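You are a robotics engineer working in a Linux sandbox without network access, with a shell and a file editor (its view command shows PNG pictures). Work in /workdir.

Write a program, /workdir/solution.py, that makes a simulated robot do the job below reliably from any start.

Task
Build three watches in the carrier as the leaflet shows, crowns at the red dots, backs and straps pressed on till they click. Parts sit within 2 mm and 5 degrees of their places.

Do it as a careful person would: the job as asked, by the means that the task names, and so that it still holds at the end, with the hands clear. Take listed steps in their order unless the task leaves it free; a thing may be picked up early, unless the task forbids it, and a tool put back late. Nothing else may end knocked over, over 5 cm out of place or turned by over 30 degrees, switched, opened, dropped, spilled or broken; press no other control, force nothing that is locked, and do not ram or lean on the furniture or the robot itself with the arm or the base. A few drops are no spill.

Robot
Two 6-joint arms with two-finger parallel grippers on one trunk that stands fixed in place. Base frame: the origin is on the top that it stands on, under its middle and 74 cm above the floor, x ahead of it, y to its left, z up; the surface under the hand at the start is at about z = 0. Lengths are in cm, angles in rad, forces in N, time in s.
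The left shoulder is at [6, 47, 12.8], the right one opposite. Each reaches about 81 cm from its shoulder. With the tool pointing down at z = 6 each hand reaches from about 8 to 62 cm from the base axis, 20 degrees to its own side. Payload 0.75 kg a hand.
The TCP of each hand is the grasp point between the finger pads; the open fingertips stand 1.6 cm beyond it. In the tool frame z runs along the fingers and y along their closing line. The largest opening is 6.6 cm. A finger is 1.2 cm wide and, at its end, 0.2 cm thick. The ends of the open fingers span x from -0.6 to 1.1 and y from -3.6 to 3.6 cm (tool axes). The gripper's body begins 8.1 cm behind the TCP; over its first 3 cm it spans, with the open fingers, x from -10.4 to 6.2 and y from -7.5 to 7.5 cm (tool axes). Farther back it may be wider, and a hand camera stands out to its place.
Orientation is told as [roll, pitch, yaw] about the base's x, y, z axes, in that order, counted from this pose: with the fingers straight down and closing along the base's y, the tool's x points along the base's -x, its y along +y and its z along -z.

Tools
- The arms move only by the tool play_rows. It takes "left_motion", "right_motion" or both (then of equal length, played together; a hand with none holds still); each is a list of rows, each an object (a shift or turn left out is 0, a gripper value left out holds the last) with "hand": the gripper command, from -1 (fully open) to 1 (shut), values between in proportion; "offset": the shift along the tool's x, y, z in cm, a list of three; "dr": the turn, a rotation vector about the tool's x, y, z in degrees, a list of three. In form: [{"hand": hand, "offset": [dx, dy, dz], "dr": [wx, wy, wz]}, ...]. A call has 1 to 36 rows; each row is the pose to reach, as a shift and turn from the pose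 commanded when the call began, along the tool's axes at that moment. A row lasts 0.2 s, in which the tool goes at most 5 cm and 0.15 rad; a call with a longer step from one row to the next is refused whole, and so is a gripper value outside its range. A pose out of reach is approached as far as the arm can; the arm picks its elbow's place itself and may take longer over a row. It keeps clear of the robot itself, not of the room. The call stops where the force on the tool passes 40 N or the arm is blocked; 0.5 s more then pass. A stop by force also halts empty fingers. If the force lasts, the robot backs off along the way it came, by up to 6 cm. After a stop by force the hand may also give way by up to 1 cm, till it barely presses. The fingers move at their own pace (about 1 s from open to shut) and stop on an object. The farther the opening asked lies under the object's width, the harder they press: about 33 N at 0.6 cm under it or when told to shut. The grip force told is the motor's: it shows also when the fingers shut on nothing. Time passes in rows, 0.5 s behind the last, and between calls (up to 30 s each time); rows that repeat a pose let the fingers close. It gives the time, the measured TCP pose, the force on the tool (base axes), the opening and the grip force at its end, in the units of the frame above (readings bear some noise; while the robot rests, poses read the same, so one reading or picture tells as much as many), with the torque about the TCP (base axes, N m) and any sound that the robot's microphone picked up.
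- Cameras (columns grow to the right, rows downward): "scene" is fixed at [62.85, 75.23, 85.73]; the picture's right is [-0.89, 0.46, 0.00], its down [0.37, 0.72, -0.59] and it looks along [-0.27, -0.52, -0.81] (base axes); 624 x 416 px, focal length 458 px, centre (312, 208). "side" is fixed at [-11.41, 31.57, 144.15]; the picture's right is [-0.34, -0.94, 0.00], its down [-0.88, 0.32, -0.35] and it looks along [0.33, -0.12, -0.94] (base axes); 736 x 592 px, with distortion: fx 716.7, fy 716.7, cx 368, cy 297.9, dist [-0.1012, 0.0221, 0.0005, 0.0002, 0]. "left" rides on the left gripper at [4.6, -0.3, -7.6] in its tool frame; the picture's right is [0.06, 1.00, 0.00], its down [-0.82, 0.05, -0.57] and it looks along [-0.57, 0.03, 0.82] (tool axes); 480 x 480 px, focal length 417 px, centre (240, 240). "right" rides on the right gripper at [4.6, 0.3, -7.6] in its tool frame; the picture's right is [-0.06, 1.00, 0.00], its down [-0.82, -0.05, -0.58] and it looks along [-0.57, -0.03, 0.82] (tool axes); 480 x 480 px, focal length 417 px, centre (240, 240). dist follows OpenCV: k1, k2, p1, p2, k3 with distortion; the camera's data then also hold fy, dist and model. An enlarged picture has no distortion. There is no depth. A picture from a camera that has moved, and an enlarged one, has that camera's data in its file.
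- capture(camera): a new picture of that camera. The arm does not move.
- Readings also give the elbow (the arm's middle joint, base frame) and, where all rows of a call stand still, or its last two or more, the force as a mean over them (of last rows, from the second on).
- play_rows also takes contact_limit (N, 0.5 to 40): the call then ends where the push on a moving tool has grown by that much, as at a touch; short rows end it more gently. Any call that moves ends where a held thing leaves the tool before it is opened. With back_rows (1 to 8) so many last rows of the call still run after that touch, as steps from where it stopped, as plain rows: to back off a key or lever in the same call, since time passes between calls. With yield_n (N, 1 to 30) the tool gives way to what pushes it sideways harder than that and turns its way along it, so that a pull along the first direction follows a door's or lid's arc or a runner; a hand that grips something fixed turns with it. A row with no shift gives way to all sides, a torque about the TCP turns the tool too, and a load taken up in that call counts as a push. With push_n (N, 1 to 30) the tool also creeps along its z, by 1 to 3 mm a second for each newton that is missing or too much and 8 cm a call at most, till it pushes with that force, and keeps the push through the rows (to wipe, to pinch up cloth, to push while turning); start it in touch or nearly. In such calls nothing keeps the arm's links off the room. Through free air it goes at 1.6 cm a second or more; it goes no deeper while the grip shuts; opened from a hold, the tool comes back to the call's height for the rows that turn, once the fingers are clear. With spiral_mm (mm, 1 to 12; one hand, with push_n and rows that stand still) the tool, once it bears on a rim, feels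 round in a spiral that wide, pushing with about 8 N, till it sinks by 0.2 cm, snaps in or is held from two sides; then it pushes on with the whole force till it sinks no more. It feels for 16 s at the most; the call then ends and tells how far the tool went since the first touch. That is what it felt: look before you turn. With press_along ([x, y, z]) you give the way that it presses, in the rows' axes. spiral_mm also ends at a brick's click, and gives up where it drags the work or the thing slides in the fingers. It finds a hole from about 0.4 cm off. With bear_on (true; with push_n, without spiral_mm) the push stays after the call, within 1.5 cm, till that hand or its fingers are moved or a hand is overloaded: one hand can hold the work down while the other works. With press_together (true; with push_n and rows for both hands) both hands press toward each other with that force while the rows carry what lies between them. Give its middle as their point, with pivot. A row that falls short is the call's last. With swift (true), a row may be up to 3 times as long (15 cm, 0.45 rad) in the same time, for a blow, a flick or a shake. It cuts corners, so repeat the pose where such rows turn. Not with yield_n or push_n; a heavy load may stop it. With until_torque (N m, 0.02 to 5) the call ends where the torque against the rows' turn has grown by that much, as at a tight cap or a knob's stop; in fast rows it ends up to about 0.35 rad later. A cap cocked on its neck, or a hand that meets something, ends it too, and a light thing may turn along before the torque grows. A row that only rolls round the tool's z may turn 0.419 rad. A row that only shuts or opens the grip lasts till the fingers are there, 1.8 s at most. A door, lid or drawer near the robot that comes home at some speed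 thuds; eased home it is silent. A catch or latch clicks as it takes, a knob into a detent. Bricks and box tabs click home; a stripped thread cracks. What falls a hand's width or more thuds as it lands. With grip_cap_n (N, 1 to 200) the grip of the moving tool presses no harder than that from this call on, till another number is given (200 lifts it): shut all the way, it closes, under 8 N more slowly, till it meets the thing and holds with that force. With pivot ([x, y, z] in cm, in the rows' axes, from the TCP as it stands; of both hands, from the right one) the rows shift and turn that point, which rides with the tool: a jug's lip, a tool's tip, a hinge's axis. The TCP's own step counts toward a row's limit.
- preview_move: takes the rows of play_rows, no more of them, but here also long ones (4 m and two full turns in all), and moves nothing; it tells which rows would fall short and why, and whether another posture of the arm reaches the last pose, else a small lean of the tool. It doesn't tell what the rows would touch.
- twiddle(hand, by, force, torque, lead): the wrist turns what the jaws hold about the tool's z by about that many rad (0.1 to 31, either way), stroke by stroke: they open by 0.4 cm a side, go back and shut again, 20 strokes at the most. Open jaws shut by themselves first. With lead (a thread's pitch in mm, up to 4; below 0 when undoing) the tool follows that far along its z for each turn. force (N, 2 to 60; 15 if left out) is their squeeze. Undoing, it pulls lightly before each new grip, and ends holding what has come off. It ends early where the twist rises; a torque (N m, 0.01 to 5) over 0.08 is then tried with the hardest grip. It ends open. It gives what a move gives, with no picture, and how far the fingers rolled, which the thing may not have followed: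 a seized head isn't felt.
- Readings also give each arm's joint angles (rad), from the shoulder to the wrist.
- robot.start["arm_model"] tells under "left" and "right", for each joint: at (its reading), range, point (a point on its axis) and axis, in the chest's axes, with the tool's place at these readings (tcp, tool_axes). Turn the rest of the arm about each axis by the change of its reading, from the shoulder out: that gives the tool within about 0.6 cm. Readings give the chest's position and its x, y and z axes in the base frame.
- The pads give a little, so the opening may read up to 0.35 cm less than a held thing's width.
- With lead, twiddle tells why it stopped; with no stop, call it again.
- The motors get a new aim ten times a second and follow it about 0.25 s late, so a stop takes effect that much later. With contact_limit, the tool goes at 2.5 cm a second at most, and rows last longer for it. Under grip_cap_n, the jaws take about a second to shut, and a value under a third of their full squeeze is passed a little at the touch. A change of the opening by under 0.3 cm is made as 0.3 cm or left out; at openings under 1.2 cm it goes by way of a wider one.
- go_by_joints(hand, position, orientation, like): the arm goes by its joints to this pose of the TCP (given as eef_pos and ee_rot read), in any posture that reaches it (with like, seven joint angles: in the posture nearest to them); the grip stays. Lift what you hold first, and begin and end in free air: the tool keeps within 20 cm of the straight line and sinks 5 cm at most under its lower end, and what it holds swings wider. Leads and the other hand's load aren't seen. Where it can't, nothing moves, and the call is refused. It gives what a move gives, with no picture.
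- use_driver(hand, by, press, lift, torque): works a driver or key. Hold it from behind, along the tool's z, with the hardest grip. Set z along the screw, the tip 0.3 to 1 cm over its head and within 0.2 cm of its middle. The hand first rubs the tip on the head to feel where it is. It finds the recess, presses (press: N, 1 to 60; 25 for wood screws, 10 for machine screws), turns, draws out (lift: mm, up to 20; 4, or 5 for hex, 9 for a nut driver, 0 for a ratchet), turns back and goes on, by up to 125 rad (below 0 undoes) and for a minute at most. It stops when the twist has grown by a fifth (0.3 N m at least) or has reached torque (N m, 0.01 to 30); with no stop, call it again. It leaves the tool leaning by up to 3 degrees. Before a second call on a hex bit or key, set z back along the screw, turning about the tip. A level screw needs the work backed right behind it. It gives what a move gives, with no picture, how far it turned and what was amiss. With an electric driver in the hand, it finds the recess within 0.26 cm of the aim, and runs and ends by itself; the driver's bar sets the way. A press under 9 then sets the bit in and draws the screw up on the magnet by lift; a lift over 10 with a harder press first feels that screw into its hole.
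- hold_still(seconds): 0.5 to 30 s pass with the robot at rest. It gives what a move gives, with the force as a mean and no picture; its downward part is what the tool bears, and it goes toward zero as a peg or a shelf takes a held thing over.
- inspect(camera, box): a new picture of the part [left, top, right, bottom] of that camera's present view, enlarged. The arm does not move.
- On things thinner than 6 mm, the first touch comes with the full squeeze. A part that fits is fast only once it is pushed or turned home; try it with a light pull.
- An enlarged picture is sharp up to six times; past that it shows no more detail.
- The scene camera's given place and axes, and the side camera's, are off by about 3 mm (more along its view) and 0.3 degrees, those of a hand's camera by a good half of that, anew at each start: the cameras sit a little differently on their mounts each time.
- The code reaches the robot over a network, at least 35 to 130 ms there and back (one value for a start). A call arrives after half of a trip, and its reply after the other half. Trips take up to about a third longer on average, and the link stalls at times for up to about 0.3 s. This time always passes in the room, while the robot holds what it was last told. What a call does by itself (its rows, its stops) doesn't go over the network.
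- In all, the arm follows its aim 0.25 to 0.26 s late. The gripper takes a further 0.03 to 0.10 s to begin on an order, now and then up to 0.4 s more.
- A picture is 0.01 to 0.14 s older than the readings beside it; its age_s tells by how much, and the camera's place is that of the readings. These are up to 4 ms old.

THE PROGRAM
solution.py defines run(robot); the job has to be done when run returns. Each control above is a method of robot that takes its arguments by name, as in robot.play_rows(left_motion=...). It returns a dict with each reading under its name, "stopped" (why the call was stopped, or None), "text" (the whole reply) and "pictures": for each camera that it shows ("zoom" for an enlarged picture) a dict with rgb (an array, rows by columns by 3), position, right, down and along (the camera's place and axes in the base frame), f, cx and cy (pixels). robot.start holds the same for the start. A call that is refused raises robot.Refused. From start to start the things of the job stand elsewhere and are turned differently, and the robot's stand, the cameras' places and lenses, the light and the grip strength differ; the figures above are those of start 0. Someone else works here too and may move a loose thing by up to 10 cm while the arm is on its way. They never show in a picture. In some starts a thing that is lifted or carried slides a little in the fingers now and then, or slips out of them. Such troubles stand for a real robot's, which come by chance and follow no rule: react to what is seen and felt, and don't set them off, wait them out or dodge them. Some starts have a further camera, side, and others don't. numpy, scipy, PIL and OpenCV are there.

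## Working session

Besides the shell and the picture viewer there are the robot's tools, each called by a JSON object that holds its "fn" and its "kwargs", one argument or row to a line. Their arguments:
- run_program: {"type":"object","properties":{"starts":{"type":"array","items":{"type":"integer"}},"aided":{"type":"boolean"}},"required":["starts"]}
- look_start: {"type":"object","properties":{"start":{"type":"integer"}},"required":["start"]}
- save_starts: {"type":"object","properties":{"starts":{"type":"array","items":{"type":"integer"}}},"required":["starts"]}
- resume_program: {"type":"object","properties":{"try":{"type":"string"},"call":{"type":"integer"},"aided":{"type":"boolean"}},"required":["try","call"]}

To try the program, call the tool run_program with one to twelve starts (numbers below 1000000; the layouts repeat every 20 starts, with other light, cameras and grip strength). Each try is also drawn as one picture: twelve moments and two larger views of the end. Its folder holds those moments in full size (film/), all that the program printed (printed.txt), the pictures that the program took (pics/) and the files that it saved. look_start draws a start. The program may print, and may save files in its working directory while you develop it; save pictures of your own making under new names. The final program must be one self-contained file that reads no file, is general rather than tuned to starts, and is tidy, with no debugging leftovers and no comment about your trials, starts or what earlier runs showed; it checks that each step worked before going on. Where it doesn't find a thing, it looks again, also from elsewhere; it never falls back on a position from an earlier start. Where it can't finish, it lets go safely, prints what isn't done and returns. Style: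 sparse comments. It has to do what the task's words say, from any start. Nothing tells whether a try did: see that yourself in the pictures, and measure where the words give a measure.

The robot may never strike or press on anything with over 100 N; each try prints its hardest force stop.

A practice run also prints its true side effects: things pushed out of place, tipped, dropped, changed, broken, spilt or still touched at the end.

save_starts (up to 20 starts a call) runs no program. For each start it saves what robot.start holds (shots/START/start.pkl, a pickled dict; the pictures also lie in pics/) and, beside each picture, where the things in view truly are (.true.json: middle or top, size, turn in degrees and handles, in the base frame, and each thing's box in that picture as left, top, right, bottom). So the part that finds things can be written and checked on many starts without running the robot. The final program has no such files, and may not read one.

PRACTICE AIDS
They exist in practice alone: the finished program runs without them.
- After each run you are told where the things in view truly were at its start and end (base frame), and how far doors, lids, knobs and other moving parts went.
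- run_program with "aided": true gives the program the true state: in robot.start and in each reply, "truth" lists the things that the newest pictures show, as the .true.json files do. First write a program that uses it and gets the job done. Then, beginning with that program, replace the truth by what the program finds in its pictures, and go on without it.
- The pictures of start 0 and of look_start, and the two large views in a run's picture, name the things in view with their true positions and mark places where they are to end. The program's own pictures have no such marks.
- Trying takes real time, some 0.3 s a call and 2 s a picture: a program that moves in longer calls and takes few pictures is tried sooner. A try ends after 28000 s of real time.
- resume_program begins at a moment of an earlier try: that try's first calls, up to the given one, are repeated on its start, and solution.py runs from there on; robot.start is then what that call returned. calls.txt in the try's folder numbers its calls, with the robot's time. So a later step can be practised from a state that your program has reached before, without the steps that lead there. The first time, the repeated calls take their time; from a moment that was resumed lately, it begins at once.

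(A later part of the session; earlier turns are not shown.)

```bash
cd /workdir && sed -n 520,1016p src/g_job.py
```

```text
            if T is not None:
                break
        if T is None:
            places = [xy for *sort, xy in self.losses if sort == [part.name, part.tint]]
            T, pic = self.retrieve(part, chain(self.search(part, places), self.sweep(part)))
        if T is None:
            part.missed = True
            raise Trouble('the %s was not found' % part.label)
        self.gone.append((part.name, T[:2, 3], len(self.shots)))
        if part.form == 'back' and abs(wrap(yaw_of(T) - yaw_of(self.carrier))) > np.pi / 2:
            T = T @ flat(yaw=np.pi)
        if pic is None:
            return T
        arm, carrier = pic.arm, pic.arm.carrier()
        part.trail = [apply(T, part.middle)[:2]]
        if part.name in STRAPS:
            T = self.check_side(arm, part, T)
        x, y, _ = apply(inv(carrier) @ T, part.middle)
        if not pic.known or abs(x) > 12.5 or abs(y - 1.2) > 13.6:
            return T
        part.at = inv(carrier) @ T
        if part.fault()[0] < 0.4 and not part.under:
            grip = self.plan(part, lambda arm: self.on_carrier(arm, part.at))
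            arm, grip = (grip[0], grip[2]) if grip else (arm, part.holds[0].hand)
            self.go(arm, lifted(self.on_carrier(arm, part.at) @ grip, 2.0), OPEN)
            self.inspect(arm, part, rough=True)
        return None

    # ------------------------------------------------------------ planning

    def on_carrier(self, arm, at):
        return arm.carrier(self.carrier @ at) @ at

    def spare_places(self, part):
        taken = [apply(p.at, p.middle) for p in self.parts if p.at is not None and not p.done and p is not part]
        spots = [part.on_plate(x, y) for x in (-4, 4) for y in SPARE[part.name]]
        return [T for T in spots if all(norm(apply(T, part.middle) - at) > 7 for at in taken)] or spots

    def room(self, part, hold, at):
        """How much wider than a part at that place the fingers can come down beside it; 0 if something is in their way."""
        things = [(self.shape, np.eye(4))] + [(p.shape, p.at) for p in self.parts if p.at is not None and p is not part]
        most = min(0.9 if part.under else part.kind.room, (1.0, 0.5, 0.32)[len(part.tried) % 3])
        bottom = apply(at, part.shape.corners())[:, 2].min()
        for room in (most, 0.5, 0.32):
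            points = apply(lifted(at @ hold.hand, 0.06), fingertips((hold.width + 0.1, hold.width + room + 0.1)))
            points[:, 2] = np.maximum(points[:, 2], bottom + 0.15)
            if room <= most and not any(shape.holds(apply(inv(T), points)).any() for shape, T in things):
                return room
        return 0

    def best_grip(self, arm, holds, poses):
        best = np.inf, None, None
        for hold, price in holds:
            for lean in hold.leans:
                grip, cost = leaning(hold.hand, lean), price + (lean / 19) ** 2
                for T in poses:
                    if cost < best[0]:
                        cost += self.strain(arm, T @ grip)
                if cost < best[0]:
                    best = cost, hold, grip
        return best

    def brink(self, arm):
        """The cost and the hand pose, over the carrier's far edge, with which an arm can turn a part over."""
        hands = [leaning(upright(x, FAR_EDGE + 1, PLATE + 2, np.pi / 2), 40) for x in (-4, 4)]
        return min(((self.strain(arm, self.on_carrier(arm, hand)), hand) for hand in hands), key=lambda pair: pair[0])

    def last_move(self, arm, part, holds, T):
        """The cost, hold and grip with which an arm takes a part from T to its seat, or turns it over."""
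        poses = [T] if part.under else [T, self.on_carrier(arm, part.seat)]
        cost, hold, grip = self.best_grip(arm, [pair for pair in holds if pair[0].final], poses)
        return cost + (self.brink(arm)[0] if part.under else 0), hold, grip

    def plan(self, part, where, aside=False):
        """The arm, hold and grip for a part that lies at where(arm), and the spare place, if it needs to go there first."""
        arm = self.arms[part.kind.side]
        T = where(arm)
        at = inv(arm.carrier(T)) @ T if part.at is None else part.at
        holds = [(hold, hold.cost + 2.5 * part.tried.count(hold.place) + 8 * (self.room(part, hold, at) == 0)
                  + 8 * abs((T @ hold.hand)[2, 1])) for hold in part.holds]
        holds.sort(key=lambda pair: pair[1])
        options = [(np.inf,) * 5]
        # A part that lies aslant is gripped roughly, so it is first laid flat.
        if tilt_of(T) < 0.15 and not aside:
            options += [(*self.last_move(arm, part, holds, where(arm)), arm, None) for arm in self.arms.values()]
        if min(option[0] for option in options) > 1.2:
            usual = [(hold, hold.cost) for hold in part.holds]
            holds = [pair for pair in holds if not (part.under and pair[0].final)]
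            for spot in self.spare_places(part):
                more = min(self.last_move(arm, part, usual, self.on_carrier(arm, spot))[0] for arm in self.arms.values())
                more += 4 if part.at is not None and part.lies_level() else 1.2
                for arm in self.arms.values() if more < min(option[0] for option in options) else ():
                    cost, hold, grip = self.best_grip(arm, holds, [where(arm), self.on_carrier(arm, spot)])
                    options.append((cost + more, hold, grip, arm, spot))
        cost, hold, grip, arm, spot = min(options, key=lambda option: option[0])
        return (arm, hold, grip, spot) if cost < 40 else None

    # ------------------------------------------------------------ handling

    def servo(self, arm, observe, goal, across, low, high, tries=4, learn=True, spare=0.0):
        """Move until a look shows the hand at goal(): within across sideways (at the last try spare more), and between
        low and high over it."""
        sink = 0
        for left in range(tries)[::-1]:
            arm.settle(lifted(goal(), -sink), across * 0.7, min(-low, high) * 0.7, 3 if learn else 1, learn)
            observe()
            point = arm.grasp if arm.held else np.eye(4)
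            miss = apart(goal() @ point, arm.hand @ point)
            if (norm(miss[:2]) < across + spare * (left == 0) and low < miss[2] < high and abs(miss[5]) < 0.025
                    and norm(miss[3:5]) < 0.05):
                return True
            if not learn and miss[2] > high:
                sink = min(0.25, sink + 0.7 * miss[2])
        return False

    def pick(self, arm, part, hold, grip, T):
        """Take a part that lies about at T."""
        kind, where = part.kind, [T]
        room = self.room(part, hold, inv(arm.carrier(T)) @ T if part.at is None else part.at) or 0.32
        strayed = bool(part.trail) if part.at is None else not part.lies_level()

        def fail(how):
            part.lose(apply(where[0], part.middle))
            raise Trouble(how % part.label)

        def observe(rough=False):
            if part.at is not None:
                pic = self.sight(arm, rough, False)
                doubt = [0.2, 0.2, 0.03, 0.01, 0.01, 0.05] if strayed else LYING
                if not self.measure(arm, pic, part, doubt, 15 if rough else 8):
                    fail('the %s is not where it was put')
                where[0] = arm.carrier() @ part.at
                return
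            pic = arm.look()
            tilt = 0.04 if rough else 0.015
            f = max((self.locate(arm, pic, part, inv(pic.eye) @ where[0], [1, 1, 1, tilt, tilt, 0.1], pic.blocked, ground,
                                 35 if rough else 10) for ground in (('mat', 'tray') if strayed else (kind.ground,))),
                    key=lambda f: f.share)
            if f.share < 0.5:
                fail('the %s is not where it was seen')
            where[0] = pic.eye @ f.M if strayed else arm.learn(pic, f.M)

        def goal(height):
            return where[0] @ lifted(grip, height)

        part.trail = [apply(T, part.middle)[:2]]
        clear = bounds(part.form)[1, 2] - grip[2, 3] + 0.35 + 0.5 * abs(hold.hand[2, 0])
        sink = min(0.4, 0.12 * (1 + len(part.tried))) if strayed else 0.08 * (part.form == 'board')
        part.tried.append(hold.place)
        self.go(arm, goal(3.0), min(OPEN, hold.width + 2.5))
        observe(True)
        arm.fingers(hold.width + room)
        close = min(0.15, room / 4)
        if not self.servo(arm, observe, lambda: goal(clear), close, -0.25, 0.4, spare=0.05):
            raise Trouble('the hand did not come to rest over the %s' % part.label)
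        if part.form == 'board' and hold.final:
            # The ledge that the fingertips land on is narrow, so they first centre the board by its frame.
            self.servo(arm, observe, lambda: goal(0.16), close + 0.12, -0.3, 0.1, 2, False)
            arm.fingers(hold.width + room - 0.32)
        self.servo(arm, observe, lambda: goal(-sink), close + 0.12, -0.15, 0.1 + 0.08 * (sink > 0), 3, False)
        grasp = inv(arm.hand) @ where[0]
        if inv(grasp)[2, 3] - grip[2, 3] > 0.25:
            fail('the fingers did not get down round the %s')
        arm.fingers(0, grip_cap_n=kind.squeeze)
        if abs(arm.opening - hold.width + 0.05) > 0.25:
            arm.fingers(max(hold.width, arm.opening) + room)
            fail('the fingers missed the %s')
        square = np.zeros(6)
        square[1] = -(grasp @ grip)[1, 3]
        square[[3, 5]] = -turn_of(grasp @ grip)[[0, 2]]
        arm.held, arm.grasp, arm.width = part, step_pose(square) @ grasp, arm.opening
        part.at, part.tried, part.touches, part.proud, part.clicked, part.taken = None, [], 0, np.inf, False, True
        arm.step(lifted(arm.hand, 1.5), False)

    def turn_over(self, arm):
        """Draw the hanging end of the held part over the carrier's far edge, which swings it right side up."""
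        part, hand = arm.held, self.brink(arm)[1]

        def goal(carrier, y, z):
            corners = apply(hand @ arm.grasp, part.shape.corners())
            return carrier @ pose((0, FAR_EDGE + y - corners[:, 1].min(), PLATE + z - corners[:, 2].min())) @ hand

        known = arm.levels, arm.carriers
        self.go(arm, goal(arm.carrier(self.carrier @ hand), -9, 3.0))
        self.sight(arm, True)
        carrier, (arm.levels, arm.carriers) = arm.carrier(), known
        self.go(arm, goal(carrier, 1.2, 1.0))
        arm.settle(goal(carrier, 1.2, -0.7), 0.3, 0.1)
        x, _, z = (inv(carrier) @ arm.hand)[:3, 3]
        length = z - PLATE + 1
        for y, z in ((0.6 * length, z), (length + 1.2, PLATE + 1.0)):
            arm.step(carrier @ pose((x, FAR_EDGE - y, z), hand[:3, :3]), False)
        arm.fingers(arm.opening + 1)
        arm.held = None
        part.lay(False)
        part.lose(apply(carrier, (x, FAR_EDGE - 1.2 - np.ptp(bounds(part.form)[:, 1]) / 2, 0)))
        arm.step(arm.hand @ pose((0, 0, -2.5)), False)

    def put(self, arm, spot):
        """Set the held part into its seat, or onto a spare place of the carrier."""
        part, kind = arm.held, arm.held.kind
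        first, width = arm.grasp, arm.opening

        def goal(height):
            # A strap comes down well off the case, which would tip if the strap touched its rim.
            out = np.sign(part.middle[1]) * np.interp(height, [0.2, 0.8], [0.02, 0.19]) * (part.name in STRAPS)
            at = part.seat @ pose((0, out, 0)) if spot is None else spot
            return self.on_carrier(arm, lifted(at, height) @ inv(arm.grasp))

        def observe(rough=False):
            self.sight(arm, rough, rough or spot is None)
            slid = step_of(arm.grasp @ inv(first))
            if spot is None and (abs(slid[0]) > 0.6 or abs(slid[4]) > 0.2):
                raise Trouble('the %s has slid in the fingers' % part.label)

        self.go(arm, goal(2.0))
        observe(True)
        for attempt in range(4):
            if spot is None:
                entry, (low, high), across, play = kind.entry, kind.release, 0.08, kind.play
                if part.name == 'cell':
                    # The fingertips come to rest on the board's frame.
                    low, high = np.add(kind.release, max(0.1, 0.33 - inv(arm.grasp)[2, 3]))
            else:
                entry, (low, high), across, play = 0.8, (-0.2, 0.3), 0.25, 0.35
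            aim = (low + high) / 2
            self.servo(arm, observe, lambda: goal(entry + 0.25), across, -0.2, 0.25)
            high += 0.05 * attempt - aim
            if self.servo(arm, observe, lambda: goal(aim), play, low - aim, high, 3, False, 0.04 * attempt) or self.sounds['snap']:
                break
        else:
            raise Trouble('the %s did not go down into its place' % part.label)
        at = inv(arm.carrier()) @ arm.hand @ arm.grasp
        inside = spot is None and part.name in ('board', 'cell')
        arm.fingers(width + (0.32 if inside else 0.8))
        if inside and part.name == 'board':
            # The open fingers would lift the case; they close again over the board, which has dropped into it.
            arm.fingers(width - 0.4)
            if arm.opening > width - 0.15:
                arm.fingers(0)
                raise Trouble('the %s did not drop into the case' % part.label)
        elif inside and arm.squeeze > 3:
            arm.fingers(arm.opening + 0.3)
        at[2, 3] = (part.seat if spot is None else spot)[2, 3] + 0.12 * (spot is None and part.name in PRESSED)
        part.at, arm.held = at, None
        arm.step(lifted(arm.hand, 1.5), False)
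        self.inspect(arm, part, 4.0 if part.name == 'holed' else 1.0)

    def inspect(self, arm, part, back=1.0, rough=False):
        """Look at a part that was let go, from that far back; if it does not show, from elsewhere."""
        here, at = arm.hand, part.at
        for shift, rise in ((-back, 2.0), (1.5 if back > 0 else -2.5, 4.5)):
            hand = flat(*here[:2, 3], here[2, 3] + rise, heading_of(here)) @ pose((shift, 0, 0))
            hand[:3, :3] = here[:3, :3]
            self.go(arm, hand if arm.joints_for(hand) is not None else here, OPEN, 0)
            pic = self.sight(arm, rough)
            if part.base:
                self.shift_watch(arm, pic, part.watch[0])
            if ((not rough and self.measure(arm, pic, part, [0.2, 0.2, 0.2, 0.05, 0.05, 0.05]))
                    or self.measure(arm, pic, part, [0.5, 0.5, 0.4, 0.2, 0.2, 0.2], 40)):
                break
        else:
            part.lose(apply(self.on_carrier(arm, at), part.middle))
            raise Trouble('the %s is not where it was let go' % part.label)
        self.level_off(arm, pic, part)

    def handiest(self, hands):
        """The arm and the pose, out of hand poses on the carrier with their costs, that are the least trouble."""
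        options = [(cost + self.strain(arm, self.on_carrier(arm, hand)) + arm.parked
                    + 0.2 * abs(wrap(heading_of(self.carrier @ hand) - heading_of(arm.hand))), arm, hand)
                   for arm in self.arms.values() for hand, cost in hands]
        return min(options, key=lambda option: option[0])[1:]

    def look_along(self, part):
        """Look at a strap and its watch from the side, where a gap between them shows."""
        arm, hand = self.handiest([
            (leaning(flat(part.lane, 5 * np.sign(part.middle[1]), 0, yaw) @ upright(-back, 0, 7 - back / 4), lean), back / 3)
            for yaw in (0, np.pi) for back, lean in ((0, 0), (2, 0), (3.5, 12), (6, 12), (7, 24))])
        self.go(arm, self.on_carrier(arm, hand), OPEN)
        pic = self.sight(arm, True)
        self.shift_watch(arm, pic, part.watch[0])
        at = part.at = part.seat
        if part.clicked and not self.popped:
            return
        doubt = [0.3, 0.3, 0.08, 0.03, 0.02, 0.05]
        shown = self.measure(arm, pic, part, doubt, 0, 0.8) or self.measure(arm, pic, part, doubt, 15)
        if part.clicked and not (shown and part.fault()[0] < 0.35):
            part.done = part.clicked = False
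            self.popped -= 1
        if not shown:
            part.lose(apply(self.on_carrier(arm, at), part.middle))

    def touch(self, part, spot, opening, point, forces, **manner):
        """Bring the fingertips down to spot on the carrier and press at a point of it; gives the arm."""
        turns = (0, np.pi) if opening else np.pi / 2 * np.array([1, -1, 2, 0])
        arm, hand = self.handiest([(spot @ leaning(upright(0, 0, 0, yaw), lean) @ pose((-0.45 * np.sign(lean), 0, 0)),
                                    (lean / 9) ** 2) for yaw in turns for lean in (0, 6, -6, 12, -12)])

        def goal(height):
            return lifted(self.on_carrier(arm, hand), height)

        self.go(arm, goal(2.5), opening, 4.5)
        self.sight(arm, True)
        if not self.servo(arm, lambda: self.sight(arm), lambda: goal(0.6), 0.1, -0.2, 0.25, spare=0.1):
            raise Trouble('the hand did not come to rest over the %s' % part.label)
        part.touches += 1
        arm.step(goal(0.1), False)
        arm.press(apply(inv(hand) @ spot, point), forces, **manner)
        self.free(arm)
        if part.name == 'cell':
            self.sight(arm)
            part.proud = (inv(arm.carrier() @ part.seat) @ arm.hand @ inv(hand) @ spot)[2, 3] - part.kind.top[2]
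        arm.step(goal(1.5), False)
        part.at = flat(*part.at[:2, 3], part.seat[2, 3], yaw_of(part.at))
        return arm

    def nudge(self, part):
        """Rub a part, with all that lies in it, down off the rim of its seat."""
        forces = (4, 9 + 4 * part.touches) if part.name == 'cell' else (4,)
        top = part if part.base else [p for p in part.watch[:4] if p is part or p.at is not None and p.caught()][-1]
        spot = flat(*apply(top.at, top.kind.top), yaw_of(top.seat))
        drag = self.carrier[:3, :3] @ (part.seat - part.at)[:3, 3] * [1, 1, 0] * (part.fault()[0] > 0.2)
        self.inspect(self.touch(part, spot, 0, (0, 0, 0), forces, sway=3.0, drag=drag), part)

    def press(self, part):
        """Press a back home with the shut fingers, or a strap with one finger while the other holds the watch down."""
        forces = (4, 8, 12, 16, 20, 23, 26, 29, 32, 35)
        if part.name == 'back':
            self.inspect(self.touch(part, part.seat @ pose(part.kind.top), 0, (0, 0, 0), forces), part)
        else:
            end, roll = np.sign(part.middle[1]), 0.064 + 0.015 * min(part.touches, 2)
            spot = part.seat @ pose((0, -1.9 * end, 0.6 + 2.3 * roll), turn([-roll * end, 0, 0]))
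            self.touch(part, spot, 4.57, (0, 1.73 * end, 0), forces, pinch=True)
            self.tally(part)
            self.look_along(part)

    def tally(self, part):
        """Book what was heard: the first click is that of the part, and any further one makes up for a pop."""
        clicks, pops = self.sounds.pop('snap', 0), self.sounds.pop('pop', 0)
        if clicks and part.name in PRESSED and not part.clicked:
            part.clicked, clicks = True, clicks - 1
        self.popped = max(0, self.popped + pops - clicks)

    def refasten(self, watch):
        """Press the straps of a watch in turn until the one that has popped off clicks again or shows."""
        for part in 2 * watch[:3:-1]:
            if self.popped and part.clicked:
                self.attempt(self.press, part)
                self.tally(part)
        self.popped = 0

    def straighten(self, part):
        """Check that a strap lies in line with its case and its nest; else bring it there by closing the fingers on it."""
        nest = pose((part.lane, 0, 0)) @ part.base.kind.seat @ part.kind.seat
        line = nest @ step_pose(step_of(inv(nest) @ part.seat) * [0.5, 0, 0, 0, 0, 0.5])
        arm, hand = self.handiest([(line @ leaning(hold.hand, lean), hold.cost + (lean / 19) ** 2)
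                                   for hold in part.holds[2:4] for lean in hold.leans])

        def goal(height):
            return lifted(self.on_carrier(arm, hand), height)

        self.go(arm, goal(3.0), 4.0, 4.5)
        for left in range(4)[::-1]:
            shown = self.measure(arm, self.sight(arm, True), part, [0.1, 0.1, 0.04, 0.015, 0.01, 0.05])
            if DEBUG is None: say(' STRAIGHT p%d' % _n[0], part.name, part.tint, shown, _s(inv(line) @ part.at), 'mid %.2f %.2f %.2f' % tuple(apply(inv(T) @ part.at, part.middle)[0] for T in (line, nest, part.seat)), arm.side)
            if not (left and shown and abs(apply(inv(line) @ part.at, part.middle)[0]) > 0.09):
                break
            self.servo(arm, lambda: self.sight(arm), lambda: goal(0.8), 0.08, -0.2, 0.25)
            if self.servo(arm, lambda: self.sight(arm), lambda: goal(0.05), 0.1, -0.15, 0.12, 3, False):
                arm.fingers(0, grip_cap_n=6)
                arm.fingers(4.0)
                part.at = line
            arm.step(goal(3.0), False)

    def free(self, arm):
        """Get the hand back into free air after a stop."""
        if arm.sent is None:
            for _ in range(4):
                if arm.hand[2, 3] > 4.5:
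                    break
                arm.send([np.r_[arm.hand[2, :3] * k, 0, 0, 0] for k in (0.7, 1.4, 2.1, 2.1)])
            arm.anchor()

    def recover(self, blind=False):
        """Lift the hands clear after a fault, and lay down what one still holds."""
        for arm in self.arms.values():
            part, place = arm.held, arm.hand[:2, 3]
            if part:
                for _ in range(4):
                    before = arm.opening
                    arm.fingers(0)
                    if arm.opening > before - 0.03:
                        break
                if arm.opening < 0.1:
                    arm.held, start = None, part.trail[0]
                    part.lose(place + unit(start - place) * min(4, norm(start - place)), (start + place) / 2, start)
            self.free(arm)
            if arm.hand[2, 3] < 4:
                arm.step(lifted(arm.hand, 1.5), False)
            if arm.held:
                spot = min(self.spare_places(part), key=lambda T: self.strain(arm, self.on_carrier(arm, T) @ inv(arm.grasp))
                           + 0.01 * norm(self.on_carrier(arm, T)[:2, 3] - place))
                if not blind and abs(arm.opening - arm.width) < 0.3:
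                    return self.put(arm, spot)
                goal = self.on_carrier(arm, spot) @ inv(arm.grasp)
                goal = goal if self.strain(arm, goal) < 8 else upright(*place, 3.2, heading_of(arm.hand))
                self.go(arm, lifted(goal, 1.5))
                arm.settle(lifted(goal, 0.5), 0.5, 0.25)
                arm.fingers(arm.opening + 1)
                arm.held = None
                part.lose(arm.hand[:, 3])
                arm.step(lifted(arm.hand, 1.5), False)

    def move(self, part, T, aside):
        """Take a part, from T or else from its place on the carrier, to its seat or a step toward it.
        What is laid aside will be looked at anew, and so will what was under it."""
        def where(arm):
            return self.on_carrier(arm, part.at) if T is None else T

        plan = self.plan(part, where, aside)
        if plan is None:
            part.lose(apply(where(self.arms['left']), part.middle))
            raise Trouble('the %s is out of reach' % part.label)
        arm, hold, grip, spot = plan
        self.pick(arm, part, hold, grip, where(arm))
        if part.under and spot is None:
            return self.turn_over(arm)
        self.put(arm, spot)
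        if aside:
            part.lose(apply(where(arm), part.middle))
            if part.name == 'back':
                part.watch[2].done, part.watch[2].proud = False, np.inf

    def advance(self, part):
        """Take the next step toward getting a part home."""
        T = self.find(part) if part.at is None and not part.clicked else None
        if T is None and part.home():
            part.fix()
        elif T is None and part.seated() and part.name in PRESSED and part.touches < PRESSES:
            if part.touches == 1:
                self.nudge(part.watch[0])
            self.press(part)
        elif T is None and part.caught() and part.name not in STRAPS and part.touches < PRESSES:
            self.nudge(part)
        else:
            # A case cannot be set back under a loose strap.
            loose = [p for p in part.watch[4:] if part.name == 'case' and p.at is not None and not p.clicked and p.fault()[0] < 2]
            for p in loose:
                self.move(p, None, True)
            self.move(part, T, part.name in PRESSED and part.touches >= PRESSES)

    def attempt(self, step, *args):
        """Take a step, and after any trouble get the hands free; says whether the step worked."""
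        actions = [lambda: step(*args), self.recover] + [lambda: self.recover(True)] * 2
        for action in actions:
            try:
                action()
                return action is actions[0]
            except (Trouble, self.Refused, ValueError) as trouble:
                print(trouble)
        return False

    def install(self, last):
        """Work on a part, and first on any part before it that has come undone."""
        parts = last.watch[:last.watch.index(last) + 1]
        for _ in range(ATTEMPTS):
            part = next((p for p in parts if not p.done), None)
            if part is None or part.missed:
                return
            self.attempt(self.advance, part)
            self.tally(part)
            self.refasten(part.watch)

    def build(self):
        for _ in range(ROUNDS):
            if not (self.parts or self.attempt(self.find_carrier)):
                continue
            for part in self.parts:
                part.missed = False
                if not part.done and all(p.done for p in part.watch[:part.watch.index(part)]):
                    self.install(part)
            for part in self.parts[::-1]:
                if part.name in STRAPS and part.done:
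                    self.attempt(self.look_along, part)
                    if part.watch[0].done:
                        self.attempt(self.straighten, part)
                    self.tally(part)
                    self.refasten(part.watch)
            if all(p.done for p in self.parts):
                return

    def finish(self):
        self.attempt(self.recover)
        for arm in 2 * list(self.arms.values()):
            self.attempt(self.park, arm)
        undone = [p.label for p in self.parts if not p.done] if self.parts else ['everything']
        print('not done: ' + ', '.join(undone) if undone else 'the three watches are built')
```

```bash
cd /workdir && cat src/e_arm.py; cat mk.sh fin.sh ep.sh sm.sh
```

```text
OPEN = 6.6
STIFFNESS = np.array([215, 215, 215, 27, 27, 27.0])


class Trouble(Exception):
    """A step did not work."""


def lifted(T, height):
    return pose((0, 0, height)) @ T


def upright(x, y, z, yaw=0.0):
    return flat(x, y, z, yaw) @ pose(R=DOWN)


def leaning(hand, degrees):
    return hand @ pose(R=turn([0, -np.radians(degrees), 0]))


def heading_of(hand):
    return np.arctan2(-hand[0, 1], hand[1, 1])


class Arm:
    """One arm. Its hand pose is that of the point between the fingertips, levelled by what its camera has seen."""

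    def __init__(self, robot, side, sounds):
        self.robot, self.side, self.sounds = robot, side, sounds
        self.sign = 1 if side == 'left' else -1
        self.chain = Chain(robot.start, side)
        self.levels, self.carriers, self.mounts = [], [], []
        self.trim = np.zeros((2, 6))
        self.sent = self.held = self.grasp = self.width = None
        self.parked = False
        self.take(robot.start)
        self.socket = inv(Picture(robot.start['pictures'][side]).told) @ self.read
        self.mount = self.socket @ TIP

    def listen(self, reply):
        heard = ' '.join(re.findall('heard:.*', reply.get('text', '')))
        self.sounds.update(re.findall('snap|pop', heard.replace('click', 'snap')))
        return reply

    def take(self, reply):
        self.reply = self.listen(reply)
        self.opening, self.squeeze = reply[self.side + '_opening'], reply[self.side + '_grip_force']
        self.note(read_pose(reply, self.side), np.array(reply[self.side + '_joint angles'])[JOINTS])
        return reply

    def note(self, read, joints):
        q = self.chain.solve(read, joints)
        self.read, self.q = read, joints if q is None else q

    # The readings are off by a tilt that changes slowly from place to place.

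    def level(self, at):
        if not self.levels:
            return np.eye(3)
        known = np.array(self.levels)
        weight = 1 / (((known[:, :2] - at[:2]) ** 2).sum(1) + 1) ** 2
        return turn([*(weight @ known[:, 2:] / weight.sum()), 0])

    def learn(self, pic, M):
        """Level the hand by a thing that lies flat, at M in the picture; gives the thing's pose."""
        tip = self.read @ TIP
        up = (tip @ inv(self.mount) @ M)[:3, 2]
        self.levels = [k for k in self.levels if norm(k[:2] - tip[:2, 3]) > 5]
        self.levels.append(np.r_[tip[:2, 3], np.arcsin([up[1], -up[0]])])
        pic.eye = self.hand @ inv(self.mount)
        T = pic.eye @ M
        return flat(*T[:3, 3], yaw_of(T))

    @property
    def hand(self):
        tip = self.read @ TIP
        return pose(tip[:3, 3], self.level(tip[:3, 3]) @ tip[:3, :3])

    def reading_for(self, hand):
        return pose(hand[:3, 3], self.level(hand[:3, 3]).T @ hand[:3, :3]) @ inv(TIP)

    def carrier(self, near=None):
        """The carrier's pose as this arm saw it from the nearest place, and rather lately than before."""
        at = (self.hand if near is None else near)[:3, 3]
        return min(self.carriers, key=lambda k: norm(k[0] - at) - 3 * (k is self.carriers[-1]))[1]

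    def note_carrier(self, T):
        at = self.hand[:3, 3]
        self.carriers = [k for k in self.carriers if norm(k[0] - at) > 5] + [(at, T)]

    def span(self, T):
        return norm((T[:3, 3] - self.chain.shoulder)[:2])

    def joints_for(self, hand):
        """The joint angles for a hand pose, with the wrist rolled the least from where it is; None if there are none."""
        goal = self.reading_for(hand)
        out = goal[:3, 3] - self.chain.shoulder
        base = -self.sign * np.arctan2(out[1], out[0])
        bend = np.interp(self.span(goal), [15, 35, 50, 58], [0, 1, 2, 3])
        seed = [base, 0.4 * bend - 0.4, 2.5 - 0.6 * bend, 0, 1.0 + 0.2 * bend,
                wrap(base + self.sign * yaw_of(goal @ pose(R=DOWN)))]
        q = self.chain.solve(goal, seed)
        if q is None:
            return None
        q[5] = wrap(q[5])
        return q if (q > self.chain.limits[:, 0] + 0.03).all() and (q < self.chain.limits[:, 1] - 0.03).all() else None

    def friction(self, q):
        """How far each joint's aim must lead it to slide it down and to slide it up."""
        r = self.span(self.chain.forward(q)[0])
        down = [-2.5, np.interp(r, [20, 33, 45, 57], [-19, -33, -41, -51]), -14, -2, -4, -3]
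        up = [3, np.interp(r, [20, 33, 45, 57], [3, -2, -5, -8]), 2, 3, 3, 3]
        return np.array([down, up]) * 1e-3 + self.trim

    def anchor(self):
        """Make the commanded pose a known one; the hand is in free air."""
        goal = lifted(self.read, 1.0)
        self.take(self.robot.go_by_joints(
            hand=self.side, position=goal[:3, 3].tolist(), like=list(self.reply[self.side + '_joint angles']),
            orientation=Rotation.from_matrix(goal[:3, :3] @ DOWN).as_euler('xyz').tolist()))
        self.sent = goal

    def play(self, aims, opening=None, **options):
        """Play rows through the joint aims."""
        rows, last = [], self.sent
        for T in (self.chain.forward(q)[0] for q in aims):
            step = apart(last, T)
            count = int(max(norm(step[:3]) / 4.8, norm(step[3:]) / 0.145)) + 1
            for k in range(1, count + 1):
                rows.append(pose(last[:3, 3] + step[:3] * k / count, turn(step[3:] * k / count) @ last[:3, :3]))
            last = T
        for k in range(0, len(rows), 36):
            motion = [step_of(inv(self.sent) @ T) for T in rows[k:k + 36]]
            self.sent = rows[k:k + 36][-1]
            self.send(motion, opening, **options)
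            if self.reply['stopped']:
                self.sent = None
                break
        return self.reply

    def send(self, steps, opening=None, **options):
        rows = [{'offset': [float(v) for v in s[:3]], 'dr': np.degrees(s[3:]).tolist()} for s in steps]
        if opening is not None:
            rows[0]['hand'] = float(np.clip(1 - opening / 3.3, -1, 1))
        return self.take(self.robot.play_rows(**{self.side + '_motion': rows}, **options))

    def fingers(self, opening, **options):
        self.send([np.zeros(6)] * 2, opening, **options)

    def follow(self, path, opening=None):
        """Run through the joint angles of path, with the aims led against sag and friction."""
        path = np.vstack([self.q, path])
        lead = np.clip(np.diff(path, axis=0) / 3e-4, -1, 1)
        bands = np.array([self.friction(q) for q in path[1:]])
        aims = path[1:] + bands.mean(1) + lead * (bands[:, 1] - bands[:, 0]) / 2
        self.play([aims[0] - path[1] + path[0], *aims, aims[-1], path[-1] + bands[-1].mean(0)], opening)
        if self.sent is None:
            raise Trouble('the %s arm was stopped: %s' % (self.side, self.reply['stopped']))
        return lead[-1]

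    def travel(self, goal, floor, opening=None):
        """Go up, across and down to the hand pose goal; floor gives the least height over a place."""
        end = self.joints_for(goal)
        if end is None:
            raise Trouble('the %s arm cannot reach %s' % (self.side, np.round(goal[:3, 3])))
        if self.sent is None:
            self.anchor()
        self.parked = False
        here, there = self.read[:3, 3], self.reading_for(goal)[:3, 3]
        start, shift = self.hand[:3, 3], goal[:3, 3] - self.hand[:3, 3]

        def lack(s):
            return max(0, floor(start[:2] + s * shift[:2]) - start[2] - s * shift[2])

        up, down = lack(0), lack(1)
        count = int(max(norm(there - here) / 3.0, abs(end[5] - self.q[5]) / 0.1)) + 3
        across = (1 - np.cos(np.linspace(0, np.pi, count + 1)[1:])) / 4 + np.linspace(0, 0.5, count + 1)[1:]
        plan = [(0, up * s) for s in np.linspace(0, 1, int(np.ceil(up / 2.5)) + 1)[1:]]
        plan += [(s, lack(s)) for s in across]
        plan += [(1, down * s) for s in np.linspace(1, 0, int(np.ceil(down / 2)) + 1)[1:]]
        path, keep = [], min(self.span(self.read), self.span(goal), 22)
        for s, rise in plan:
            q = self.q + s * (end - self.q)
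            T = pose(here + s * (there - here) + [0, 0, rise], self.chain.forward(q)[0][:3, :3])
            out = (T[:3, 3] - self.chain.shoulder) * [1, 1, 0]
            T[:3, 3] += unit(out) * max(0, keep - norm(out))
            found = self.chain.solve(T, q)
            path.append(np.clip(q if found is None else found, *(self.chain.limits + [0.02, -0.02]).T))
        self.follow(path, opening)
        if norm(self.hand[:3, 3] - goal[:3, 3]) > 2.5:
            self.sent = None
            raise Trouble('the %s arm fell short' % self.side)

    def step(self, goal, learn=True):
        """One straight move to the hand pose goal. The elbow, which is coarse, is spared where a slight lean will do."""
        target = self.reading_for(goal)
        T, J = self.chain.forward(self.q)
        miss = apart(self.read @ TIP, target @ TIP)
        J[:3] += np.cross(J[3:].T, T[:3, :3] @ TIP[:3, 3]).T
        use, weight = [0, 1, 4, 5], np.array([1, 1, 1, 0.3, 0.3, 4])
        change = np.zeros(6)
        change[use] = np.linalg.lstsq(J[:, use] * weight[:, None], miss * weight, rcond=None)[0]
        if norm(miss[:3]) > 0.6 or norm((J @ change - miss)[3:]) > 0.016:
            q = self.chain.solve(target, self.q)
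            if q is None:
                raise Trouble('the %s arm cannot reach' % self.side)
            change = q - self.q
        change *= np.abs(change) * np.maximum(norm(J[:3], axis=0), 3) > [0.02, 0.04, 0.02, 0.02, 0.02, 0.02]
        count = int(max(norm(miss[:3]) / 1.0, norm(miss[3:]) / 0.06)) + 1
        end = self.q + change
        lead = self.follow([self.q + change * k / count for k in range(1, count + 1)])
        if learn:
            short = np.clip(end - self.q, -0.005, 0.005)
            self.trim += short * np.where(np.outer([-1, 1], lead) > 0, 0.25, 0.06 * (lead != 0))
            self.trim = np.clip(self.trim, -0.008, 0.008)

    def settle(self, goal, across=0.15, height=0.2, tries=3, learn=True):
        for k in range(tries + 1):
            miss = apart(self.hand, goal)
            if norm(miss[:2]) < across and abs(miss[2]) < height and norm(miss[3:]) < 0.02:
                return True
            if k < tries:
                self.step(goal, learn)
        return False

    def press(self, point, forces, sway=0.0, drag=(0, 0, 0), pinch=False):
        """Press straight down at a point of the hand, with each force in turn until it clicks. Under the first force
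        the wrist may drag the point aside and add a sideways push that goes round, or the fingers may close a little."""
        T, J = self.chain.forward(self.q)
        J = self.level(self.hand[:3, 3]) @ (J[:3] + np.cross(J[3:].T, T[:3, :3] @ apply(TIP, point)).T)
        give, loose = 0.01 * J / STIFFNESS, np.array([1, 0, 0, 1, 1, 0])
        band = self.friction(self.q)
        rest = self.q + band.mean(0)
        slide = rest + [0, np.ptp(band[:, 1]) / 2, 0, 0, 0, 0]
        shift = np.linalg.pinv(J[:2] * loose) @ drag[:2]
        angles = np.arange(16 if sway else 0) * np.pi / 4
        circle = sway * np.c_[np.cos(angles), np.sin(angles)] @ give[:2] * loose
        circle += np.minimum(angles / np.pi, 1)[:, None] * shift
        last = 0
        for force in forces:
            ramp = [slide - give[2] * f for f in (*np.arange(last, force, 3), force)]
            if last:
                self.play([*ramp, ramp[-1], ramp[-1]], self.opening - 0.32 if pinch and last == forces[0] else None)
            else:
                self.play([*ramp, *(ramp[-1] + circle), ramp[-1] + shift, ramp[-1] + shift])
                rest, slide = rest + shift, slide + shift
            last = force
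            if self.sounds or self.sent is None or self.reply[self.side + '_contact_force'][2] > 36:
                break
        if self.sent is not None:
            self.play([rest - give[2] * last * s for s in (0.75, 0.5, 0.25, 0, 0)])

    def look(self):
        pic = Picture(self.listen(self.robot.capture(camera=self.side))['pictures'][self.side])
        self.note(pic.told @ self.socket, self.q)
        if len(self.mounts) < 3 and self.opening > 6.4:
            told = self.socket @ TIP
            found = max((fit(pic, finger_shape(OPEN), told @ pose((0, 0, z)), [0.3] * 3 + [0.003] * 3, slide=25,
                             reach=16, fingers=True) for z in (-0.3, 0.3)), key=lambda f: f.count)
            if found.share > 0.75:
                self.mounts.append(step_of(inv(told) @ found.M))
                self.mount = told @ step_pose(np.median(self.mounts, 0))
        pic.eye = self.hand @ inv(self.mount)
        pic.blocked = [(finger_shape(self.opening, 8), self.mount)]
        return pic

    def enlarge(self, pic, at, size):
        """An enlarged picture, size cm wide, round the point at of pic's camera."""
        half = int(np.clip(size / 2 * pic.f / at[2], 42, 200))
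        u, v = np.clip(np.round(pic.project(at)), half, pic.size - half).astype(int).tolist()
        reply = self.listen(self.robot.inspect(camera=self.side, box=[u - half, v - half, u + half, v + half]))
        zoom = Picture(reply['pictures']['zoom'])
        zoom.eye, zoom.blocked = pic.eye, pic.blocked
        return zoom
# sh mk.sh [RUN CALL]
cd /workdir
python - "$@" <<'P' > resume.py
import sys,glob,pickle,base64,os
if len(sys.argv)<3: print('RESUME=None')
else:
    f=glob.glob('runs/%s*'%sys.argv[1])[0]+'/state.pkl'; n=int(sys.argv[2])
    print('RESUME=(%d,%r)'%(n,base64.b64encode(pickle.load(open(f,'rb'))[n]) if os.path.exists(f) else None))
P
cat src/*.py resume.py hooks.py survey.py body.py > solution.py; python -c "import solution"
cd /workdir
cat src/*.py final.py | grep -v DEBUG > solution.py; python -c "import solution"
# sh ep.sh RUN_startN FROM TO : the log between two times, without the routine lines
awk -v a=$2 -v b=$3 '{t=substr($0,2,4)+0} t>=a&&t<=b' runs/$1/log.txt | grep -v -E 'fit p|   press |   ! (pick|put|find|servo)|CELL|fingers [0-9.]+ ->|servo True' | sed -E 's/ +/ /g; s/\[ /[/g; s/^\[([0-9]+) c[0-9]+\]/\1/; s/ of the (\w+) watch/ \1/' | cut -c1-${W:-130}
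# summary of the notable lines
for r in "$@"; do for d in runs/$r*; do echo == $d; grep -E '^\[.*\](   ! |   EVENT|   TRUTH|   servo False| INSTALL.*False|  seen.*False|  pressed.*False| Traceback)' $d/log.txt | grep -v "heard: snap" | cut -c1-${W:-150} | head -${N:-30}; done; done
```

```bash
cd /workdir && ls runs | tail -15; cat hooks.py | head -120
```

```text
050_start106
050_start107
050_start108
050_start109
051_start110
051_start111
051_start112
051_start113
051_start114
051_start115
051_start116
051_start117
051_start118
051_start119
052_start118


# ================= development hooks
import pickle, time, sys, traceback, resource
cv2.setNumThreads(1)
np.set_printoptions(suppress=True, linewidth=200)
_T0 = time.time(); _fit = fit; _fits = []; _n = [0]; _job = [None]; _LOG = []
_out = []; _calls = [0]
def say(*a):
    if not _out: _out.append(open('log.txt', 'w', buffering=1))
    _out[0].write(' '.join(map(str, ('[%4.0f c%d]' % (max(x.reply.get('clock', 0) for x in _job[0].arms.values()), _calls[0]), *a))) + '\n')
_shape_of = shape_of
def shape_of(kind, tint=None):
    s = _shape_of(kind, tint); s.key = (kind, tint); return s
def _key(shape): return getattr(shape, 'key', ('?', None))
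def _name(shape): return _key(shape)[0]
def fit(pic, shape, M0, doubt, others=(), ground='mat', slide=0, reach=8, **k):
    f = _fit(pic, shape, M0, doubt, others, ground, slide, reach, **k)
    if sys._getframe(1).f_code.co_name not in ('attempt', 'strays', 'fit_pair') and hasattr(pic, 'eye') and _job[0].shape is not None:
        d = step_of(inv(M0) @ f.M)
        if VERBOSE: say('    fit p%d %s share %.2f n %d err %.2f moved' % (pic.n, _name(shape), f.share, f.count, f.error), np.round(d[:3], 2), np.round(np.degrees(d[3:]), 1))
        pic.fits = [g for g in getattr(pic, 'fits', []) if g[0] is not shape] + [(shape, f)]
        _keep(dict(n=pic.n, name=_name(shape), M0=M0, M=f.M, doubt=doubt, ground=ground, slide=slide, reach=reach, share=f.share, tint=_key(shape)[1],
                         others=[(*_key(s), M) for s, M in others], opening=pic.opening))
        im = pic.rgb[..., ::-1].astype(np.uint8).copy()
        for _, g in pic.fits:
            if hasattr(g, 'marks'):
                for uv, ok in zip(pic.project(apply(g.M, g.marks.X)), g.good):
                    cv2.circle(im, tuple(int(v) for v in np.round(uv * 8)), 6, (0, 255, 0) if ok else (0, 0, 255), -1, cv2.LINE_AA, 3)
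        cv2.imwrite('o%03d.jpg' % pic.n, im[::-1, ::-1], [cv2.IMWRITE_JPEG_QUALITY, 92])
    return f
def _keep(d):
    with open('stream.pkl', 'ab') as f: pickle.dump(d, f)
_look = Arm.look
def _look2(self):
    pic = _look(self); _n[0] += 1; pic.n = _n[0]; pic.opening = self.opening
    _keep(dict(n=pic.n, side=self.side, png=cv2.imencode('.png', pic.rgb.astype(np.uint8))[1], f=pic.f, centre=pic.centre, size=pic.size, told=pic.told, eye=pic.eye, mount=self.mount, opening=self.opening))
    return pic
Arm.look = _look2
_enlarge = Arm.enlarge
def _enlarge2(self, pic, at, size):
    z = _enlarge(self, pic, at, size); _n[0] += 1; z.n = _n[0]; z.opening = self.opening
    _keep(dict(n=z.n, side=self.side, png=cv2.imencode('.png', z.rgb.astype(np.uint8))[1], f=z.f, centre=z.centre, size=z.size, told=z.told, eye=z.eye, mount=self.mount, opening=self.opening))
    return z
Arm.enlarge = _enlarge2
_level = Part.lies_level
def _level2(self):
    if sys._getframe(1).f_code.co_name == 'level_off':
        say(' seen p%d' % _n[0], self.name, _s(inv(self.seat) @ self.at), self.seated() if self.fault()[0] < 2 else 'away')
        if TRUTH and self.name == 'cell' and self.fault()[0] < 2:
            at = _job[0].carrier @ self.at
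            t = _job[0].arms['left'].robot.r.capture(camera='scene').get('truth') or []; _calls[0] += 1
            say('  CELL', [x['centre'] for x in t if 'cell' in x['name'] and norm(np.subtract(x['centre'][:2], at[:2, 3])) < 3])
    return _level(self)
Part.lies_level = _level2
def _trace(cls, name, show):
    old = getattr(cls, name)
    def new(self, *a, **k):
        try:
            r = old(self, *a, **k)
        except Trouble as e:
            say('  !', name, e); raise
        show(self, r, *a, **k); return r
    setattr(cls, name, new)
def _p(T): return np.round(np.r_[T[:3, 3], np.degrees(yaw_of(T) if T[2, 2] > 0 else heading_of(T))], 2)
def _s(T): d = step_of(T); return '%s %s' % (np.round(d[:3], 2), np.round(np.degrees(d[3:]), 1))
def _servo(self, r, arm, observe, goal, *a, **k):
    g = arm.grasp if arm.held else np.eye(4); m = apart(goal() @ g, arm.hand @ g); say('  servo', r, 'p%d' % _n[0], np.round(m[:3], 2), np.round(np.degrees(m[3:]), 1), 'r %.0f' % arm.span(arm.hand))
_trace(Job, 'servo', _servo)
_trace(Job, 'find', lambda s, r, part: say('FOUND', part.label, _p(r if r is not None else part.at), 'p%d' % _n[0]))
_trace(Job, 'pick', lambda s, r, arm, part, hold, grip, T: say(' picked', part.label, arm.side, 'heading %.0f lean %.0f' % (np.degrees(heading_of(grip)), np.degrees(np.arccos(-grip[2, 2]))), 'opening', arm.opening, arm.reply[arm.side + '_grip_force'], _s(arm.grasp @ grip)))
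_trace(Job, 'put', lambda s, r, arm, spot: say(' put', 'seat' if spot is None else spot[:2, 3]))
_trace(Job, 'install', lambda s, r, part: say('INSTALL', part.label, part.done, 'real %.0f' % (time.time() - _T0), 'MB', resource.getrusage(0).ru_maxrss // 1024))
_trace(Job, 'press', lambda s, r, part: say(' pressed', part.label, part.clicked or s.sounds['snap'] > 0, 'popped', s.popped))
_trace(Job, 'nudge', lambda s, r, part: say(' nudged', part.label, 'proud %.2f' % part.proud))
_trace(Job, 'find_carrier', lambda s, r: say('carrier', _p(s.carrier), [p.label for p in s.parts[:3]]))
_send = Arm.send
def _send2(self, steps, opening=None, **o):
    r = _send(self, steps, opening, **o)
    if r['stopped'] or 'heard' in r['text']: say('   EVENT', (r['stopped'] or '')[:90], [l for l in r['text'].split('\n') if 'heard' in l])
    if opening is not None and len(steps) == 2: say('   fingers %.2f ->' % opening, self.opening, r[self.side + '_grip_force'], _p(self.hand))
    if sys._getframe(2).f_code.co_name == 'press': say('   press', r[self.side + '_contact_force'], _p(self.hand))
    return r
Arm.send = _send2
_armed = [None]; _rng = np.random.default_rng(int(time.time() * 1e6) % 2**32); DROP = 0; _dropped_parts = set()
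_put = Job.put
def _put2(self, arm, spot):
    if DROP and arm.held not in _dropped_parts and _rng.random() < DROP: _armed[0] = arm; _dropped_parts.add(arm.held)
    try: _put(self, arm, spot)
    finally: _armed[0] = None
Job.put = _put2
_strays = strays; _last_truth = [None]
def strays(pic, kind, tint, xy, reach):
    r = _strays(pic, kind, tint, xy, reach); j = _job[0]
    say('  strays p%d' % pic.n, kind, 'known' if pic.known else '', np.round(xy, 1), '; '.join('%.2f %s t%.0f' % (m, _p(T @ pose(bounds(kind).mean(0))), np.degrees(tilt_of(T))) for m, T in r[:3]))
    _keep(dict(n=pic.n, name='stray', kind=kind, tint=tint, xy=xy, reach=reach, eye=pic.eye, tints=j.tints, truth=_last_truth[0], share=0,
               known=[(*_key(s), M) for s, M in pic.known]))
    return r
_fit_pair = fit_pair
def fit_pair(pics, kind, tint, T, *a):
    m, R = _fit_pair(pics, kind, tint, T, *a)
    if m > 0.8: say('    pair p%d' % pics[1].n, kind, '%.2f' % m, _p(R @ pose(bounds(kind).mean(0))), 't%.0f' % np.degrees(tilt_of(R)))
    _keep(dict(n=pics[1].n, name='pair', kind=kind, tint=tint, start=T, T=R, share=m, eyes=[p.eye for p in pics], truth=_last_truth[0], known=[[(*_key(s), M) for s, M in p.known] for p in pics]))
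    return m, R
_trace(Job, 'examine', lambda s, r, arm, part, guess, heading: say('  EXAMINED p%d' % _n[0], part.form, 'none' if r[0] is None else '%s t%.0f' % (_p(r[0] @ pose(part.middle)), np.degrees(tilt_of(r[0])))))
_trace(Job, 'check_side', lambda s, r, arm, part, T: say('  SIDE p%d' % _n[0], part.form))
_trace(Job, 'look_along', lambda s, r, part: say(' ALONG p%d' % _n[0], part.name, part.tint, 'lost' if part.at is None else _s(inv(part.seat) @ part.at), 'case', _s(inv(part.watch[0].seat) @ part.watch[0].at), part.watch[0].done))
_turn_over = Job.turn_over; FLIP = 0
def _turn_over2(self, arm):
    part = arm.held; part.fake = False
    _turn_over(self, arm)
    say('  TURNED', part.label, 'p%d' % _n[0])
    if TRUTH: say('  TRUTH', part.name, '; '.join(_truth(self, part.name)), 'trail', np.round(part.trail).tolist())
Job.turn_over = _turn_over2
_lay = Part.lay
def _lay2(self, under):
    _lay(self, under)
    if getattr(self, 'fake', False): self.under, self.holds = True, self.kind.holds[1]
Part.lay = _lay2
_attempt = Job.attempt
```

```bash
cd /workdir && ls runs/051_start110 | head -20; grep -n -E 'buckle|holed' runs/051_start110/log.txt | grep -v -E 'fit p' | head -30 | cut -c1-200; ls *.py | tr '\n' ' '
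```

```text
calls.txt
film
film.png
log.txt
o006.jpg
o007.jpg
o008.jpg
o009.jpg
o010.jpg
o011.jpg
o012.jpg
o013.jpg
o014.jpg
o015.jpg
o016.jpg
o017.jpg
o018.jpg
o019.jpg
o020.jpg
o021.jpg
605:[ 824 c613] FOUND buckle strap of the pink watch [  44.72  -30.63    0.69 -101.26] p241
614:[ 838 c624]  picked buckle strap of the pink watch right heading 90 lean 0 opening 2.14 8.3 [ 0.02  0.   -0.07] [ 0.  -0.3 -0. ]
628:[ 852 c635]  seen p249 buckle [-0.03  0.03  0.17] [1.9 0.  0.5] True
645:[ 877 c650]  ALONG p252 buckle pink [-0.01 -0.   -0.05] [ 1.1 -0.3  0. ] case [ 0.04 -0.02  0.  ] [ 0.  0. -0.] True
646:[ 877 c650]  pressed buckle strap of the pink watch True
647:[ 877 c650] INSTALL buckle strap of the pink watch True real 1153 MB 173
648:[ 885 c652] FOUND buckle strap of the black watch [  42.88  -39.88    0.62 -101.04] p253
656:[ 900 c662]  picked buckle strap of the black watch right heading 90 lean 0 opening 2.14 8.7 [-0.02  0.   -0.05] [ 0.  -0.1 -0. ]
671:[ 913 c672]  seen p260 buckle [12.12 -0.88 -0.84] [ 0.1 -0.4  0.1] away
687:[ 937 c685]  picked buckle strap of the black watch left heading 90 lean 6 opening 2.14 7.9 [-0. -0. -0.] [-0.   0.1 -0. ]
704:[ 950 c697]  seen p269 buckle [-0.    0.04  0.12] [ 1.8  0.3 -0.6] True
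720:[ 972 c710]  ALONG p272 buckle black [ 0.    0.06 -0.04] [ 1.3  0.1 -0.3] case [-0.06 -0.01 -0.  ] [-0. -0.  0.] True
721:[ 972 c710]  pressed buckle strap of the black watch True
722:[ 972 c710] INSTALL buckle strap of the black watch True real 1258 MB 173
723:[ 981 c713] FOUND buckle strap of the white watch [  46.58  -21.39    0.8  -101.83] p273
731:[ 993 c722]  picked buckle strap of the white watch right heading 90 lean 0 opening 2.14 8.5 [0.01 0.   0.05] [ 0. -0.  0.]
749:[1016 c741]  seen p282 buckle [-0.03  0.09  0.19] [ 1.4 -0.3  1.1] True
765:[1039 c755]  ALONG p285 buckle white [-0.   -0.03 -0.05] [1.1 0.3 1.2] case [0.04 0.03 0.  ] [ 0.  -0.   0.6] True
766:[1039 c755]  pressed buckle strap of the white watch True
767:[1039 c755] INSTALL buckle strap of the white watch True real 1331 MB 173
768:[1047 c757] FOUND holed strap of the pink watch [  35.07  -33.41    0.95 -101.46] p286
776:[1060 c766]  picked holed strap of the pink watch right heading 90 lean 0 opening 2.14 8.9 [0.14 0.   0.03] [-0.   0.1 -0. ]
792:[1077 c780]  seen p294 holed [ 0.02 -0.06  0.21] [-1.   0.  -0.1] True
809:[1101 c794]  ALONG p297 holed pink [ 0.01  0.02 -0.  ] [-0.  -0.1 -0.1] case [ 0.04 -0.02  0.  ] [ 0.   0.  -0.2] True
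810:[1101 c794]  pressed holed strap of the pink watch True
811:[1101 c794] INSTALL holed strap of the pink watch True real 1400 MB 176
812:[1109 c796] FOUND holed strap of the black watch [  33.05  -42.61    1.18 -101.38] p298
820:[1123 c805]  picked holed strap of the black watch right heading 90 lean 0 opening 2.14 8.6 [0.18 0.   0.03] [-0.  0.  0.]
835:[1139 c816]  seen p305 holed [ 11.97 -14.34  -0.6 ] [-2.  -0.4 -0.6] away
849:[1161 c827]  picked holed strap of the black watch left heading 90 lean 6 opening 2.14 8.2 [-0.   -0.   -0.05] [-0.  -0.1  0. ]
an1.py an10.py an11.py an12.py an13.py an14.py an15.py an2.py an3.py an4.py an5.py an6.py an7.py an8.py an9.py body.py body_drop.py body_end.py body_flip.py body_main.py body_press.py bundle.py col.py cov.py cov2.py dbg.py dev.py dr.py e1.py e2.py e3.py ed.py final.py geo.py hooks.py kin.py lib0.py lint.py mont.py mp.py ov.py p1.py p2.py p3.py p4.py p5.py p6.py plot.py pv.py resume.py sd.py shapefit.py shapes_p.py solution.py sp.py st1.py survey.py t1.py t10.py t11.py t12.py t13.py t14.py t15.py t16.py t17.py t2.py t20.py t21.py t22.py t23.py t3.py t4.py t5.py t6.py t7.py t8.py t9.py td.py te.py tr.py truth.py ts.py xd.py xe.py xs.py yd.py ye.py yf.py ys.py yt.py zv.py 
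```

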